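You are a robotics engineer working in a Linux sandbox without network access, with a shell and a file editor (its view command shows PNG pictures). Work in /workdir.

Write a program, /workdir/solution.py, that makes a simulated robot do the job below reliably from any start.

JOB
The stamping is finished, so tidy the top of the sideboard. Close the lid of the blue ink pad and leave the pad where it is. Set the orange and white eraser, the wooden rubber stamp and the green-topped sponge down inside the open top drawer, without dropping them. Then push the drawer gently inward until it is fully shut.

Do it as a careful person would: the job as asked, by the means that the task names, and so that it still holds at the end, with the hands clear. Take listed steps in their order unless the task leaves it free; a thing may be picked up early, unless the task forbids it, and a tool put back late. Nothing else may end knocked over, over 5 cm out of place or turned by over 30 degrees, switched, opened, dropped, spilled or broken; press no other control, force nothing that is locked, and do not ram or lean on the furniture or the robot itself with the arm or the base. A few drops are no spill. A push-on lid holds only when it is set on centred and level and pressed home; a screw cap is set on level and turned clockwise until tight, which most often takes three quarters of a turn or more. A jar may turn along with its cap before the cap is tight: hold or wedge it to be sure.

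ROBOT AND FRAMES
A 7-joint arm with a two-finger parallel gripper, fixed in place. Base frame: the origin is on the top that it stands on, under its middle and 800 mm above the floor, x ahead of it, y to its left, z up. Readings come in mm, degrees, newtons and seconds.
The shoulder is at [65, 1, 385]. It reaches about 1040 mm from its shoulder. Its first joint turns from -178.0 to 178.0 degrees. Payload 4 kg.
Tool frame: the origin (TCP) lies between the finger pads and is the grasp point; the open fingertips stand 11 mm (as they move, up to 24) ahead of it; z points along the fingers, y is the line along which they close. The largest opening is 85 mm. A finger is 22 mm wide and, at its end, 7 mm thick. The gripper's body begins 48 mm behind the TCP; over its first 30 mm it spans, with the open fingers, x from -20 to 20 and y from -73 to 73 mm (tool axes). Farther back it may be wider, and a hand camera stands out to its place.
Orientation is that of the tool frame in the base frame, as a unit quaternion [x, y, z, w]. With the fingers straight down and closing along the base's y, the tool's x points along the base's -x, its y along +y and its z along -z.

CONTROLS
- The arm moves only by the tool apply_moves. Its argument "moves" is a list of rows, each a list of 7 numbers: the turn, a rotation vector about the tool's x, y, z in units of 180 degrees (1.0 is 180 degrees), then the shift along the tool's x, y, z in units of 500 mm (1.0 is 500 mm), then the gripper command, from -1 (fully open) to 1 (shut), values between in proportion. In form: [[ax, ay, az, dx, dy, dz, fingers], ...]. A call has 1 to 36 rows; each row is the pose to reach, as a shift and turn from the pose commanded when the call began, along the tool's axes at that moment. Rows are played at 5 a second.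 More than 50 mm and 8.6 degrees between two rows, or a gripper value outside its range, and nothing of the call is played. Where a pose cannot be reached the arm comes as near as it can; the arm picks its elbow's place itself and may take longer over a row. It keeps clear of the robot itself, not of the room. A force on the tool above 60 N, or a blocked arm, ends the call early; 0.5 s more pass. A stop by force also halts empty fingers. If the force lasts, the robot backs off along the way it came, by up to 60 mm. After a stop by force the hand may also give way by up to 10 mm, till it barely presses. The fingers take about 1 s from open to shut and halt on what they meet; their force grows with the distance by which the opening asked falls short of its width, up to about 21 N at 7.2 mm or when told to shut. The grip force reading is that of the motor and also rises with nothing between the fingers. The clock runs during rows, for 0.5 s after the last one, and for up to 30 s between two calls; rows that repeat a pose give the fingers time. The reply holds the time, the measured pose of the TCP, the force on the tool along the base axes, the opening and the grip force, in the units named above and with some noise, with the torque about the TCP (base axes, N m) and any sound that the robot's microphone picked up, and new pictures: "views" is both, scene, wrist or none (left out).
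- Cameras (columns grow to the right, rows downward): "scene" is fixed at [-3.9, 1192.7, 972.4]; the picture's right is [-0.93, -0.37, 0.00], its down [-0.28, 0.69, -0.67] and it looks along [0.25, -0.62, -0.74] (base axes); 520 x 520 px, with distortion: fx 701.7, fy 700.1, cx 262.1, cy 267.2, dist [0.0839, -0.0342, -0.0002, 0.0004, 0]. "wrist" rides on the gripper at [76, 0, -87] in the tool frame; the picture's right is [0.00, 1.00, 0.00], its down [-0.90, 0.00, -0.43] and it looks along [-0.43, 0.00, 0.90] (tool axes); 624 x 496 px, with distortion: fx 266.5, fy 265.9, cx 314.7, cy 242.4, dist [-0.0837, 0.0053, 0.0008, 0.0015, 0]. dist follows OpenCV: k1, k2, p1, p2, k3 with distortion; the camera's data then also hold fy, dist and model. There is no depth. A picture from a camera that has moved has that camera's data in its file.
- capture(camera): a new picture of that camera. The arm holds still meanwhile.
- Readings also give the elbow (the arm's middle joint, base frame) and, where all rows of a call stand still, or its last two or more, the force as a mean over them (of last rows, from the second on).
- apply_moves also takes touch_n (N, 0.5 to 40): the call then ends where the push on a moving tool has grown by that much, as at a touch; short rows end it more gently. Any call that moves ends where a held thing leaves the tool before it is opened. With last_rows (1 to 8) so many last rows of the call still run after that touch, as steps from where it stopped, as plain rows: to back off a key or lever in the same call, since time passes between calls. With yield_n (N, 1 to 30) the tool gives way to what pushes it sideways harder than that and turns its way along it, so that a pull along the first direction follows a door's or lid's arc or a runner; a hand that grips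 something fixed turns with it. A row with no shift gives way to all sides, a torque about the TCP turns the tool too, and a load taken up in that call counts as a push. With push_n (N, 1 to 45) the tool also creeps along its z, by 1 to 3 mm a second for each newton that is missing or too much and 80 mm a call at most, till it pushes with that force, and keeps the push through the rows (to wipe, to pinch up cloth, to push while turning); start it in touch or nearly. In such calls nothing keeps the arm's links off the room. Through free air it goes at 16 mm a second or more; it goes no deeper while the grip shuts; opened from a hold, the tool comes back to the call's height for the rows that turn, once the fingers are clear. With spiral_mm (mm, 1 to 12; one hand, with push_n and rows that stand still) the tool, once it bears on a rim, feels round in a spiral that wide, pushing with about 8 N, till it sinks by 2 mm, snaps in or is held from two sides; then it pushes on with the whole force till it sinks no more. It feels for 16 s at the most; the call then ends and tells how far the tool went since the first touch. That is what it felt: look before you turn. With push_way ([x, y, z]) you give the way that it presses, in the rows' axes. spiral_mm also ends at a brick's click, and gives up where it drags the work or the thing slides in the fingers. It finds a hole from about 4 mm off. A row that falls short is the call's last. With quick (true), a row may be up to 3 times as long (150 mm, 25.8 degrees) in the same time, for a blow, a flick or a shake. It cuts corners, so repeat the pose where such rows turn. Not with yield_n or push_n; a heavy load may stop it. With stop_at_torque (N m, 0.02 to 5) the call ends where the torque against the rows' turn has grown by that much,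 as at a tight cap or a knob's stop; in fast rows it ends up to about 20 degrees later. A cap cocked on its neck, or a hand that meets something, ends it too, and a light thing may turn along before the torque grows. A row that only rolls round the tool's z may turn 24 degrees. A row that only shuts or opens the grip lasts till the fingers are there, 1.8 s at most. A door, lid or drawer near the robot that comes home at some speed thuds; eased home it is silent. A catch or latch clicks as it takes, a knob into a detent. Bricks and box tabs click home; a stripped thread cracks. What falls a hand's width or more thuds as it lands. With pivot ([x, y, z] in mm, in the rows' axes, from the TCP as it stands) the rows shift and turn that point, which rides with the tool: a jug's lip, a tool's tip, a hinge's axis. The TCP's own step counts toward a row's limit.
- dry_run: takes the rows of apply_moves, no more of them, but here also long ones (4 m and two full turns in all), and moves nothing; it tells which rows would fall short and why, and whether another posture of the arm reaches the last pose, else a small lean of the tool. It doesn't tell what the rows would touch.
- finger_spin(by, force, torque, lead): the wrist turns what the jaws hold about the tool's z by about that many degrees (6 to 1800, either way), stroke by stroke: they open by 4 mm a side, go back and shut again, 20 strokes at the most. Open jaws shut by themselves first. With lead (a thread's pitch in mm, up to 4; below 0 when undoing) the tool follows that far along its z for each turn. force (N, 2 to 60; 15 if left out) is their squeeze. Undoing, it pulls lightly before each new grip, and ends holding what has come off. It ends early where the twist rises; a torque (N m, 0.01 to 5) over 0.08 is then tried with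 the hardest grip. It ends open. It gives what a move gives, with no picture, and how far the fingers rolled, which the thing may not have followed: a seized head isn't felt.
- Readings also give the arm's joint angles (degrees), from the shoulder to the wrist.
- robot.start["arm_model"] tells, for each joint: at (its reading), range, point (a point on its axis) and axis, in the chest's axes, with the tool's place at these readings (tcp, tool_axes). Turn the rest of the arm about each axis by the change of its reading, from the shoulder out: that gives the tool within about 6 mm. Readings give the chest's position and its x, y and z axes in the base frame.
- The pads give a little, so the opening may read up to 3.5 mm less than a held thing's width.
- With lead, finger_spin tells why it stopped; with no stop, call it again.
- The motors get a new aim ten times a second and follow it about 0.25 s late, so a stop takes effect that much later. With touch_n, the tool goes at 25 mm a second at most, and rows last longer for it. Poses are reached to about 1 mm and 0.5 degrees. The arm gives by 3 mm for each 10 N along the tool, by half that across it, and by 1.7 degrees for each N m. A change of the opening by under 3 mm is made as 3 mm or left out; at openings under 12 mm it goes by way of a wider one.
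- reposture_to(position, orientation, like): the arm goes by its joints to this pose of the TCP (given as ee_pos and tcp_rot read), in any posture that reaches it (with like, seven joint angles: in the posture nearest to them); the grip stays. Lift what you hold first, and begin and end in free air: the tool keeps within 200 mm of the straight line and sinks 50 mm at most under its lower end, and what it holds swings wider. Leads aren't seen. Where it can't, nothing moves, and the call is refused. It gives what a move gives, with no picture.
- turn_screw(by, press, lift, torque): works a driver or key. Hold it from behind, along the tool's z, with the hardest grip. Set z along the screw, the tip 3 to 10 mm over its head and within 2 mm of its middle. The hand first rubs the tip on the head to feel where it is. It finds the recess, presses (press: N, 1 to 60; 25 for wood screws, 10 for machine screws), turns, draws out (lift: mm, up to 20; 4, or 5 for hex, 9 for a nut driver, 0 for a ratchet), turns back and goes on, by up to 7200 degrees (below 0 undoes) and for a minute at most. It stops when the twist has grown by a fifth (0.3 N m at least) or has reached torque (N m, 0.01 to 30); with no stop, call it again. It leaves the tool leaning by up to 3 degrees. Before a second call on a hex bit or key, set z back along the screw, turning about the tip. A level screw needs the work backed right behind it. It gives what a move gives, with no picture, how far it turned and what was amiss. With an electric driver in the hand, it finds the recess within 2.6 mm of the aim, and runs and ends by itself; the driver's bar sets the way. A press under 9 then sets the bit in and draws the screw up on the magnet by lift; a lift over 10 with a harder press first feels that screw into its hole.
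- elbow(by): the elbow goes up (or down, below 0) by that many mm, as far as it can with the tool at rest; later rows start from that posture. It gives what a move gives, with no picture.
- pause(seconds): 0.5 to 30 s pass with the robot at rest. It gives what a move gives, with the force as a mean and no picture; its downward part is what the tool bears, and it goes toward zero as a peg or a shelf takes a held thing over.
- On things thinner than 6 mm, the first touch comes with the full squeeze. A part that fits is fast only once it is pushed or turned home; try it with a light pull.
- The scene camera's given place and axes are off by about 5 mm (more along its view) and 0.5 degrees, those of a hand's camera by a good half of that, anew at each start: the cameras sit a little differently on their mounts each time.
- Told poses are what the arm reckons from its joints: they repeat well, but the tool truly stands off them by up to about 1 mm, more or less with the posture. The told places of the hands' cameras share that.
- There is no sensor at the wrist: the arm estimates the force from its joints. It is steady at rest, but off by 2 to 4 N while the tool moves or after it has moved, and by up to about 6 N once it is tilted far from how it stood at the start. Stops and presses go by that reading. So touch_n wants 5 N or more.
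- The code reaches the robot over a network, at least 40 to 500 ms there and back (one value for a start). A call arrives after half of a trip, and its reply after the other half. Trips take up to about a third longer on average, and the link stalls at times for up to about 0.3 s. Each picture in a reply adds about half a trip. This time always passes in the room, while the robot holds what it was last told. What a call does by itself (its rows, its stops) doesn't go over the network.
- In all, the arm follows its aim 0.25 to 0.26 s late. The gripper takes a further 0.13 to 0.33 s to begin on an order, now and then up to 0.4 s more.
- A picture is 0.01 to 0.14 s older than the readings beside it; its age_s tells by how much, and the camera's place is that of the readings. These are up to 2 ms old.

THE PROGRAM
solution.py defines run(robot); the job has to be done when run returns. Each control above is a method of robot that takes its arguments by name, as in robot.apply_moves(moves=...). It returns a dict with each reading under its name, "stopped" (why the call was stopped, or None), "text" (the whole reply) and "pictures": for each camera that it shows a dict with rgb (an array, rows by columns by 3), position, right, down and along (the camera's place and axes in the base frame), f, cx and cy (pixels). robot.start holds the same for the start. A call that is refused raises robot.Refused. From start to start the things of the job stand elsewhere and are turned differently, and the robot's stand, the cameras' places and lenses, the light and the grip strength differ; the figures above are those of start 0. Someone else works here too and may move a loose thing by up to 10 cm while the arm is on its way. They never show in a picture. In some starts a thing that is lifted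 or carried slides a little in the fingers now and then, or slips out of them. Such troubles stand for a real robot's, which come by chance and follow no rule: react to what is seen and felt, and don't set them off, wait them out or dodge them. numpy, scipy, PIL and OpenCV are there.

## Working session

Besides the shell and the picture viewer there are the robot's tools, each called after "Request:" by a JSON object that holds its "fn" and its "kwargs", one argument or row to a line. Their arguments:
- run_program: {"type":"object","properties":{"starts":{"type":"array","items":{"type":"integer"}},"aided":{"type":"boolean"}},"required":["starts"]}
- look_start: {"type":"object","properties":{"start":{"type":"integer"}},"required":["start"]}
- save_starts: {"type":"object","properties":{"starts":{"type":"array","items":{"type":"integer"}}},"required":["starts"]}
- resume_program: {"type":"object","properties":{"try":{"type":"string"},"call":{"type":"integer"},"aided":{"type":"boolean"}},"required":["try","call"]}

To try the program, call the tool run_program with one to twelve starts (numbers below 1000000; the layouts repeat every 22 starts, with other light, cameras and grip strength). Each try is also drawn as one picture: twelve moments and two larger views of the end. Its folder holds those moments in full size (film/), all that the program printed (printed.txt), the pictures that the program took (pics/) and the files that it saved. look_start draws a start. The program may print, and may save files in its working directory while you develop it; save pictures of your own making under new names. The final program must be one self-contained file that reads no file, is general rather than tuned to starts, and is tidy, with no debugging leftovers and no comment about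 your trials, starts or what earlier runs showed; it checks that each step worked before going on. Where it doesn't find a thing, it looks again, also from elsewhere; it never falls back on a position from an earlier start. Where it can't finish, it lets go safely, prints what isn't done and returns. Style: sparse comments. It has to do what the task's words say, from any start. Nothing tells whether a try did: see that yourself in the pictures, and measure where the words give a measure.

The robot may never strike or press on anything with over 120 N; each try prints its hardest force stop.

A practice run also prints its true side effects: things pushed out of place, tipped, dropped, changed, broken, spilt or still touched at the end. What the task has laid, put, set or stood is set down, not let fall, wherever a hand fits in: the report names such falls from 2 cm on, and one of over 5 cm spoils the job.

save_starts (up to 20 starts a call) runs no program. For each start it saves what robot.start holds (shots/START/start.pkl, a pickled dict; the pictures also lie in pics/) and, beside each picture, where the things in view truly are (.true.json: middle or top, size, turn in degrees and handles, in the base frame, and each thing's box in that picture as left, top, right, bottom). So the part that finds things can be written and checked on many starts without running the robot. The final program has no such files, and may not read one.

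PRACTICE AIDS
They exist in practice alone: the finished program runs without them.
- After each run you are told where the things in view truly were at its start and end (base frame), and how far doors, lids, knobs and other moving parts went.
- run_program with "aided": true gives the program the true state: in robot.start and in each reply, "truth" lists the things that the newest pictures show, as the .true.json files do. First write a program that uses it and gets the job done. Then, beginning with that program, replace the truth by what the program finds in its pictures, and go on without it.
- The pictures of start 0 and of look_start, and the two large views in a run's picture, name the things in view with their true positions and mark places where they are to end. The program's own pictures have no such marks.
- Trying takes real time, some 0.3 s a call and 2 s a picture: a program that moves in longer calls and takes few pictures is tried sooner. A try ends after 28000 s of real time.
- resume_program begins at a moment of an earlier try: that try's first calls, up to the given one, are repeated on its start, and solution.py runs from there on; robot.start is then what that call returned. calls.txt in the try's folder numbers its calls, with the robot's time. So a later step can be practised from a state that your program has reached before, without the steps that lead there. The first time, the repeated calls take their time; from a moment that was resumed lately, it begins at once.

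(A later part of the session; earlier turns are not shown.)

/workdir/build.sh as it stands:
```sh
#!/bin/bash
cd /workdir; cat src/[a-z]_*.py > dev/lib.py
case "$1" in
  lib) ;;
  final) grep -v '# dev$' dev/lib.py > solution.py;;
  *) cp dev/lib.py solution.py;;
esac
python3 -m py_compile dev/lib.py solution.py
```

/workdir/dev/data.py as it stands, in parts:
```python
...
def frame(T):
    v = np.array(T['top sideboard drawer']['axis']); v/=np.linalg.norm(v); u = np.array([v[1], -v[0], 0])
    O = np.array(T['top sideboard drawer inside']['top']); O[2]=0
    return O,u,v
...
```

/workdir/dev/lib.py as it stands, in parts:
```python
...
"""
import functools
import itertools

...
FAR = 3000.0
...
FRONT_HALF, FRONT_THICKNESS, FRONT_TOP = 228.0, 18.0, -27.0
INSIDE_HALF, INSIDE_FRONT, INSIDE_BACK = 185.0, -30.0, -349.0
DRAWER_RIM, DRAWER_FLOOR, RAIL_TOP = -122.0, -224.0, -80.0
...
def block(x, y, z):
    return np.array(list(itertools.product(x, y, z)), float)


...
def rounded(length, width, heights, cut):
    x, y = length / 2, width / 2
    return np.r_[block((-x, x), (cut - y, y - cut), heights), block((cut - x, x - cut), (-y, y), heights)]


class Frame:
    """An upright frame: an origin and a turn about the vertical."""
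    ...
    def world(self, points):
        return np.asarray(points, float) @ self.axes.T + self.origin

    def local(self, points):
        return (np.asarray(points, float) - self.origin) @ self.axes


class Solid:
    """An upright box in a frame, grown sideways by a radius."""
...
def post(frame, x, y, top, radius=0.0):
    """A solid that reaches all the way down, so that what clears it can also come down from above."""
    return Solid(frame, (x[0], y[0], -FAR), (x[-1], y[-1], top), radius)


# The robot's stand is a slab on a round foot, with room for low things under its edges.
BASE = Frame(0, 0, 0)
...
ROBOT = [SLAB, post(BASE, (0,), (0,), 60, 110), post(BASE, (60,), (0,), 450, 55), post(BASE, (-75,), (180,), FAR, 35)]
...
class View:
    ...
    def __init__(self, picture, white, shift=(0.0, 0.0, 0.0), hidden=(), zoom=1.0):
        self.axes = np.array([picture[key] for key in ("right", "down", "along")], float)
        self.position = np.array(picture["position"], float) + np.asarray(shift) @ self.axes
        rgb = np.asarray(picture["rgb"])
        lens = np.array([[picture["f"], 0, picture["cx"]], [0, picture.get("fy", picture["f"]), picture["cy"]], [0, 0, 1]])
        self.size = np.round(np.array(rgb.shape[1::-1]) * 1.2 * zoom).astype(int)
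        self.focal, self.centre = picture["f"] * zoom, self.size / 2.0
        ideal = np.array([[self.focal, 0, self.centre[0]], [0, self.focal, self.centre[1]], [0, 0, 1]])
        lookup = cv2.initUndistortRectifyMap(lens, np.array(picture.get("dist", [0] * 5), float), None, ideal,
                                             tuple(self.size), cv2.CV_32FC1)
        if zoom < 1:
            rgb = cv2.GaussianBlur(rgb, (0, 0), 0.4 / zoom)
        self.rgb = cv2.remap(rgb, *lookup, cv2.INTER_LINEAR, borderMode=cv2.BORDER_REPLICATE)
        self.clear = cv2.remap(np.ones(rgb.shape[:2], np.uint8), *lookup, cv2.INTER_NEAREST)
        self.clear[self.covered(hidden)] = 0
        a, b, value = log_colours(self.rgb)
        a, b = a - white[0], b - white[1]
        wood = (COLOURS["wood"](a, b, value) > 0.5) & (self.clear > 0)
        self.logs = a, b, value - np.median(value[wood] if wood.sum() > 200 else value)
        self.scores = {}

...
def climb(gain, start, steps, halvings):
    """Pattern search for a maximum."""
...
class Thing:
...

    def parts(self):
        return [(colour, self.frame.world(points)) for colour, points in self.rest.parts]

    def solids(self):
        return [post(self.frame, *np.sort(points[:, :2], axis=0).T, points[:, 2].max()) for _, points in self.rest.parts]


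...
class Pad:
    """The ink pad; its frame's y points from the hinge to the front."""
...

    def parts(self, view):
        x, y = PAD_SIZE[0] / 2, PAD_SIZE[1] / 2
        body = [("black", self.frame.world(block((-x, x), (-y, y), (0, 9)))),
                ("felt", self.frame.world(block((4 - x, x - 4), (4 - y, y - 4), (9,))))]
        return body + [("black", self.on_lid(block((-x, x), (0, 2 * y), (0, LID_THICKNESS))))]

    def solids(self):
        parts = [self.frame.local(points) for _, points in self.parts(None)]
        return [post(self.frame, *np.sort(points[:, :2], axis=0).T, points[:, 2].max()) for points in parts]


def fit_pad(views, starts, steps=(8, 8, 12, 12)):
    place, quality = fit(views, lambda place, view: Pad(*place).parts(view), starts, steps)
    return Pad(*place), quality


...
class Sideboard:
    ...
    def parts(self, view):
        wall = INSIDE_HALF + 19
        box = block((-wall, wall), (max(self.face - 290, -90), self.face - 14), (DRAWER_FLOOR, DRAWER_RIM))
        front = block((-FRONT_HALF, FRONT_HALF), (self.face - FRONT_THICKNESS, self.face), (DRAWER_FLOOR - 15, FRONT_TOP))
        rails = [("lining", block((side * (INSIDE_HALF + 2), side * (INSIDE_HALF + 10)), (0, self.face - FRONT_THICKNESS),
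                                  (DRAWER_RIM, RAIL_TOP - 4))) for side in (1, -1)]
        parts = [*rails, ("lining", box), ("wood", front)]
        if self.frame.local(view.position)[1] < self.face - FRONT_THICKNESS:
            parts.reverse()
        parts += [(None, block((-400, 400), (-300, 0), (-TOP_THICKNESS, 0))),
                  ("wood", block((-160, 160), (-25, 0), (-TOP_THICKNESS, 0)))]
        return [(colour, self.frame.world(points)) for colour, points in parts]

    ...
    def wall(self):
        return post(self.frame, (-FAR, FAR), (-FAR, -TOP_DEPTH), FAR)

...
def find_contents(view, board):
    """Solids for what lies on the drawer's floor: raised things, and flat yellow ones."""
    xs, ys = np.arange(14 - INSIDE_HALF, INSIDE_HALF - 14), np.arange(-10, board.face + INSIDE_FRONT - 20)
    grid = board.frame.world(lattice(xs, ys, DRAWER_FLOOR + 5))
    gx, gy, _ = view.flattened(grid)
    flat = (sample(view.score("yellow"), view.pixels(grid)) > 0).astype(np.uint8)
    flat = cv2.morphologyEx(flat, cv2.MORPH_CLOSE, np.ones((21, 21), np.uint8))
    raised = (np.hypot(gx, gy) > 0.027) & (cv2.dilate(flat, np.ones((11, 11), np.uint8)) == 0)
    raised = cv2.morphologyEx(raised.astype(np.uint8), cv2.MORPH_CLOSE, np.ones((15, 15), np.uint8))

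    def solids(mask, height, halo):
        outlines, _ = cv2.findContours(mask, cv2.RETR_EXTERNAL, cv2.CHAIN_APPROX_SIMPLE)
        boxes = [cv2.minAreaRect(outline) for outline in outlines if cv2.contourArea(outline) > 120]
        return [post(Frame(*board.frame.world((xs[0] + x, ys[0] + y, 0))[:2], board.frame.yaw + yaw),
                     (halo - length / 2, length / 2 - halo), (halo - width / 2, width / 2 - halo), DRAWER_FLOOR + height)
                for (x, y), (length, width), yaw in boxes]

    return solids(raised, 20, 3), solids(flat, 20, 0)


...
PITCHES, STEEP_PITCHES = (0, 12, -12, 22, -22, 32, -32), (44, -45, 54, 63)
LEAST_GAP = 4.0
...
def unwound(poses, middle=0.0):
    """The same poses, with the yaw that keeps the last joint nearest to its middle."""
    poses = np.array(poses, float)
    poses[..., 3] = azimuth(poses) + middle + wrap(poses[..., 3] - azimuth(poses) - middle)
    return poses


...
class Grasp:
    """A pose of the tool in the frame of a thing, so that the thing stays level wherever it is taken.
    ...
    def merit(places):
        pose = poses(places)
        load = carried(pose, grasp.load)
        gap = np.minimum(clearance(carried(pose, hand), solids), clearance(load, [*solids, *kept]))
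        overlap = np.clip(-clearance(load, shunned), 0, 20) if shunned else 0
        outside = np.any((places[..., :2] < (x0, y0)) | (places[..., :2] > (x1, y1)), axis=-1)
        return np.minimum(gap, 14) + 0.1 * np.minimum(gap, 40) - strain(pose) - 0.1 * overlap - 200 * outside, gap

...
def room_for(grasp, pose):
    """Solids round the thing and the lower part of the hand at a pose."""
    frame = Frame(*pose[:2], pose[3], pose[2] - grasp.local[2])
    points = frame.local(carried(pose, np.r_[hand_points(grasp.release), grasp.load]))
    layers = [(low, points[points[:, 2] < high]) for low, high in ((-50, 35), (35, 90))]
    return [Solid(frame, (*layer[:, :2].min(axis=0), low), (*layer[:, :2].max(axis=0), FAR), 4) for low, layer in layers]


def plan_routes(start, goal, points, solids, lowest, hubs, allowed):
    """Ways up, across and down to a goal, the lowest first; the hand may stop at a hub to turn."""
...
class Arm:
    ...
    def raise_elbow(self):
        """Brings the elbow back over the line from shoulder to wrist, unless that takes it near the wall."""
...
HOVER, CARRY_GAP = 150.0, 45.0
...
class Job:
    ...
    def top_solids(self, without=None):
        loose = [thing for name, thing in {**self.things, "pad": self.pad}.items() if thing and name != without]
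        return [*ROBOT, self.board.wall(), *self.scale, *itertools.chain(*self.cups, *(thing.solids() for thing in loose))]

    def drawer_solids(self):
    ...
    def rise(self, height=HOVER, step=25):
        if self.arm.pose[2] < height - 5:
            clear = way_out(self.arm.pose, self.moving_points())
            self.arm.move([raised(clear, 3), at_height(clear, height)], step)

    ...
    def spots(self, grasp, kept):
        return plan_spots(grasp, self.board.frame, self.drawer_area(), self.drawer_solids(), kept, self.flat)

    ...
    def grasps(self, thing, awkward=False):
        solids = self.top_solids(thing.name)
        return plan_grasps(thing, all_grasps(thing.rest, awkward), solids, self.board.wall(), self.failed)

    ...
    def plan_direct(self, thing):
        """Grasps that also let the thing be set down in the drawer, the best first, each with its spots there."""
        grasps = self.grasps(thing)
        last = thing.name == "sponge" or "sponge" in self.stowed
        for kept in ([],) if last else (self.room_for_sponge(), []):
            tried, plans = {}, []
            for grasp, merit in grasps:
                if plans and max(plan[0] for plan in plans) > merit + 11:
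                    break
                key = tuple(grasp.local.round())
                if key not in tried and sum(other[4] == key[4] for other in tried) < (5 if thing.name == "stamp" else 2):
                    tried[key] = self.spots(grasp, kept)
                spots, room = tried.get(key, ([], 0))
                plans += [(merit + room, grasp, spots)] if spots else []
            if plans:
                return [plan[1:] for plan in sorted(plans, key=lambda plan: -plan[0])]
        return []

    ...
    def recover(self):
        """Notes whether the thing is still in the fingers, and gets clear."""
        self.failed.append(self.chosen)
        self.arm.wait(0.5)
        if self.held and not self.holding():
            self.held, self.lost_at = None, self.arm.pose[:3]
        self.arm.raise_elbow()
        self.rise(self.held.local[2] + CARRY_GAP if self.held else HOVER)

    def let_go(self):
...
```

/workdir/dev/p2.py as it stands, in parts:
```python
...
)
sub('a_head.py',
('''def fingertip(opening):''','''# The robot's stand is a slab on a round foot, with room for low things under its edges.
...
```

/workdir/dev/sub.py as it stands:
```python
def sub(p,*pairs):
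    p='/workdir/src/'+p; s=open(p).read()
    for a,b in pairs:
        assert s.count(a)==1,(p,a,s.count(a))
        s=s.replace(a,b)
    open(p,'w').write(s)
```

```bash
cd /workdir && awk 'length>120 && !/# dev$/{print FILENAME": "FNR": "$0}' src/[a-z]_*.py
```

```text
src/b_vision.py: 65:         lens = np.array([[picture["f"], 0, picture["cx"]], [0, picture.get("fy", picture["f"]), picture["cy"]], [0, 0, 1]])
src/c_things.py: 14:         self.grips = grips or [((x, 0.0, height / 2), 0.0, width) for x in length * np.array([0, -0.15, 0.15, -0.29, 0.29])]
src/c_things.py: 23:             ("grey", block((10, 31), across, (2, height - 2))), ("white", block((10, 31), across, (height - 2, height)))]
src/c_things.py: 49:         return [post(self.frame, *np.sort(points[:, :2], axis=0).T, points[:, 2].max()) for _, points in self.rest.parts]
src/c_things.py: 150:         front = block((-FRONT_HALF, FRONT_HALF), (self.face - FRONT_THICKNESS, self.face), (DRAWER_FLOOR - 15, FRONT_TOP))
src/c_things.py: 151:         rails = [("lining", block((side * (INSIDE_HALF + 2), side * (INSIDE_HALF + 10)), (0, self.face - FRONT_THICKNESS),
src/c_things.py: 261:     return [post(Frame(*place), (-length / 2, length / 2), (-width / 2, width / 2), height + 5)] if quality > 0.5 else []
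src/c_things.py: 278:                      (halo - length / 2, length / 2 - halo), (halo - width / 2, width / 2 - halo), DRAWER_FLOOR + height)
src/d_plan.py: 23:     finger = outline_points([(11, half, tip), (11, half + 7.5, tip), (11, half + 7.5, tip - 33), (19, half + 9, tip - 35),
src/d_plan.py: 233:     found = sorted((climb(lambda place: merit(place)[0], start, (12, 10, 12), 2) for start in starts), key=lambda f: -f[1])
src/d_plan.py: 253:     return [Solid(frame, (*layer[:, :2].min(axis=0), low), (*layer[:, :2].max(axis=0), FAR), 4) for low, layer in layers]
src/f_job.py: 30:         return [*ROBOT, self.board.wall(), *self.scale, *itertools.chain(*self.cups, *(thing.solids() for thing in loose))]
src/f_job.py: 33:         return [*self.board.solids(), *self.contents, *itertools.chain(*(thing.solids() for thing in self.stowed.values()))]
src/f_job.py: 59:         places = list(self.board.frame.world(block(base - np.sign(base) * np.array((400, 580, 260, 740)), (-90, -310), (0,))))
src/f_job.py: 139:             routes = plan_routes(self.arm.pose, unwound(goal, self.arm.flip), points, solids, lowest, hubs, self.allowed)
src/f_job.py: 147:         """A load stays over the furniture, except where it comes out from under the slab; an empty hand keeps its wrist bent."""
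src/f_job.py: 244:         options = [(*self.spots(grasp, ()), grasp) for grasp in (Grasp(rest, *rest.grips[0], pitch) for pitch in PITCHES[:3])]
src/f_job.py: 267:                 if key not in tried and sum(other[4] == key[4] for other in tried) < (5 if thing.name == "stamp" else 2):
```

```bash
cd /workdir/dev && cp -r ../src src_034 && cat > p.py <<'E'
from sub import sub
sub('a_head.py',
('''# The robot's stand is''','''def post_round(frame, points):
    return post(frame, *np.sort(points[:, :2], axis=0).T, points[:, 2].max())


# The robot's stand is'''))
sub('b_vision.py',
('''        lens = np.array([[picture["f"], 0, picture["cx"]], [0, picture.get("fy", picture["f"]), picture["cy"]], [0, 0, 1]])
''','''        fx, fy = picture["f"], picture.get("fy", picture["f"])
        lens = np.array([[fx, 0, picture["cx"]], [0, fy, picture["cy"]], [0, 0, 1]])
'''),
('picture["f"] * zoom, self.size','fx * zoom, self.size'))
sub('c_things.py',
('''        self.grips = grips or [((x, 0.0, height / 2), 0.0, width) for x in length * np.array([0, -0.15, 0.15, -0.29, 0.29])]
        self.end_grips = [] if grips else [((x * length, 0.0, height / 2), 0.0, width) for x in (-0.4, 0.4)]
''','''        across = [((x * length, 0.0, height / 2), 0.0, width) for x in (0, -0.15, 0.15, -0.29, 0.29, -0.4, 0.4)]
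        self.grips, self.end_grips = (grips, []) if grips else (across[:-2], across[-2:])
'''),
('''            ("grey", block((10, 31), across, (2, height - 2))), ("white", block((10, 31), across, (height - 2, height)))]''',
'''            ("grey", block((10, 31), across, (2, height - 2))),
            ("white", block((10, 31), across, (height - 2, height)))]'''),
('''[post(self.frame, *np.sort(points[:, :2], axis=0).T, points[:, 2].max()) for _, points in self.rest.parts]''','''[post_round(self.frame, points) for _, points in self.rest.parts]'''),
('''        parts = [self.frame.local(points) for _, points in self.parts(None)]
        return [post(self.frame, *np.sort(points[:, :2], axis=0).T, points[:, 2].max()) for points in parts]''',
'''        return [post_round(self.frame, self.frame.local(points)) for _, points in self.parts()]'''),
('''    def parts(self, view):
        x, y = PAD''','''    def parts(self):
        x, y = PAD'''),
('lambda place, view: Pad(*place).parts(view)','lambda place, _: Pad(*place).parts()'),
('''        wall = INSIDE_HALF + 19
''','''        wall, back = INSIDE_HALF + 19, self.face - FRONT_THICKNESS
'''),
('''(self.face - FRONT_THICKNESS, self.face), (DRAWER_FLOOR - 15''','''(back, self.face), (DRAWER_FLOOR - 15'''),
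('''(0, self.face - FRONT_THICKNESS),
''','''(0, back),
'''),
('''[1] < self.face - FRONT_THICKNESS:''','''[1] < back:'''),
('''    return [post(Frame(*place), (-length / 2, length / 2), (-width / 2, width / 2), height + 5)] if quality > 0.5 else []''',
'''    return [post_round(Frame(*place), rounded(length, width, (height + 5,), 0))] if quality > 0.5 else []'''),
('''    def solids(mask, height, halo):''','''    def solids(mask, halo):'''),
('''DRAWER_FLOOR + height)
''','''DRAWER_FLOOR + 20)
'''),
('solids(raised, 20, 3), solids(flat, 20, 0)','solids(raised, 3), solids(flat, 0)'),
)
sub('d_plan.py',
('''(11, half + 7.5, tip - 33), (19, half + 9, tip - 35),
                             (19, half + 31''','''(11, half + 7.5, tip - 33),
                             (19, half + 9, tip - 35), (19, half + 31'''),
('''    found = sorted((climb(lambda place: merit(place)[0], start, (12, 10, 12), 2) for start in starts), key=lambda f: -f[1])
    found = [(place, value) for place, value in found if merit(place)[1] >= LEAST_GAP and value > -50]
''','''    found = [climb(lambda place: merit(place)[0], start, (12, 10, 12), 2) for start in starts]
    found = [(place, value) for place, value in found if merit(place)[1] >= LEAST_GAP and value > -50]
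    found.sort(key=lambda spot: -spot[1])
'''),
('''    layers = [(low, points[points[:, 2] < high]) for low, high in ((-50, 35), (35, 90))]
    return [Solid(frame, (*layer[:, :2].min(axis=0), low), (*layer[:, :2].max(axis=0), FAR), 4) for low, layer in layers]''',
'''    layers = [(low, points[points[:, 2] < high, :2]) for low, high in ((-50, 35), (35, 90))]
    return [Solid(frame, (*layer.min(axis=0), low), (*layer.max(axis=0), FAR), 4) for low, layer in layers]'''))
sub('f_job.py',
('''        loose = [thing for name, thing in {**self.things, "pad": self.pad}.items() if thing and name != without]
        return [*ROBOT, self.board.wall(), *self.scale, *itertools.chain(*self.cups, *(thing.solids() for thing in loose))]
''','''        things = {**self.things, "pad": self.pad}
        loose = [thing.solids() for name, thing in things.items() if thing and name != without]
        return [*ROBOT, self.board.wall(), *self.scale, *itertools.chain(*self.cups, *loose)]
'''),
('''        return [*self.board.solids(), *self.contents, *itertools.chain(*(thing.solids() for thing in self.stowed.values()))]
''','''        stowed = [thing.solids() for thing in self.stowed.values()]
        return [*self.board.solids(), *self.contents, *itertools.chain(*stowed)]
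'''),
('''        places = list(self.board.frame.world(block(base - np.sign(base) * np.array((400, 580, 260, 740)), (-90, -310), (0,))))
''','''        along = base - np.sign(base) * np.array((400, 580, 260, 740))
        places = list(self.board.frame.world(block(along, (-90, -310), (0,))))
'''),
('''            routes = plan_routes(self.arm.pose, unwound(goal, self.arm.flip), points, solids, lowest, hubs, self.allowed)
''','''            goal = unwound(goal, self.arm.flip)
            routes = plan_routes(self.arm.pose, goal, points, solids, lowest, hubs, self.allowed)
'''),
('''"""A load stays over the furniture, except where it comes out from under the slab; an empty hand keeps its wrist bent."""''',
'''"""A load stays over the furniture or close to the slab; an empty hand keeps its wrist bent."""'''),
('''        options = [(*self.spots(grasp, ()), grasp) for grasp in (Grasp(rest, *rest.grips[0], pitch) for pitch in PITCHES[:3])]
''','''        grasps = [Grasp(rest, *rest.grips[0], pitch) for pitch in PITCHES[:3]]
        options = [(*self.spots(grasp, ()), grasp) for grasp in grasps]
'''),
('''        grasps = self.grasps(thing)
        last''','''        grasps, per_pitch = self.grasps(thing), 5 if thing.name == "stamp" else 2
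        last'''),
('''< (5 if thing.name == "stamp" else 2):''','''< per_pitch:'''),
('''        self.arm.raise_elbow()
        self.rise(self.held.local[2] + CARRY_GAP if self.held else HOVER)
''','''        with contextlib.suppress(self.robot.Refused):
            self.arm.raise_elbow()
            self.rise(self.held.local[2] + CARRY_GAP if self.held else HOVER)
'''))
sub('a_head.py',('import functools\n','import contextlib\nimport functools\n'))
E
python3 p.py && cd .. && ./build.sh final && awk 'length>120{print FILENAME": "FNR": "$0}' solution.py; sed -n 18,26p src/d_plan.py; grep -rn "\.parts(" dev/lib.py
```

```text
solution.py: 659:                              (19, half + 9, tip - 35), (19, half + 31, tip - 48), (19, knuckle, -68), (19, knuckle, -92)])
@functools.lru_cache(maxsize=None)
def hand_points(opening):
    """Points on the skin of the hand and the wrist, in the tool frame."""
    half, tip = opening / 2, fingertip(opening)
    knuckle = knuckle_reach(opening)
    finger = outline_points([(11, half, tip), (11, half + 7.5, tip), (11, half + 7.5, tip - 33),
                             (19, half + 9, tip - 35), (19, half + 31, tip - 48), (19, knuckle, -68), (19, knuckle, -92)])
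    palm = outline_points([(20, half, tip - 38), (20, 10, -50), (30, 10, -90)], 20)
    quarter = np.r_[finger, palm]
409:        return far_first(Thing(name, rest, Frame(*place, floor)).parts(), view)
423:        for _, points in thing.parts():
453:    corners = np.concatenate([points for _, points in thing.parts()])
480:        return [post_round(self.frame, self.frame.local(points)) for _, points in self.parts()]
484:    place, quality = fit(views, lambda place, _: Pad(*place).parts(), starts, steps)
545:    place, quality = fit(views, lambda place, view: Sideboard(*place).parts(view), starts, steps, 5)
555:    return moved(*fit([view], lambda change, view: moved(*change).parts(view), starts, (10, 8, 2, 8), 5)[0])
```

```bash
cd /workdir/dev && cat > p.py <<'E'
from sub import sub
sub('d_plan.py',
('''(19, half + 31, tip - 48), (19, knuckle, -68), (19, knuckle, -92)])''','''(19, half + 31, tip - 48),
                             (19, knuckle, -68), (19, knuckle, -92)])'''))
E
python3 p.py && cd .. && ./build.sh
```

```text
(no output)
```

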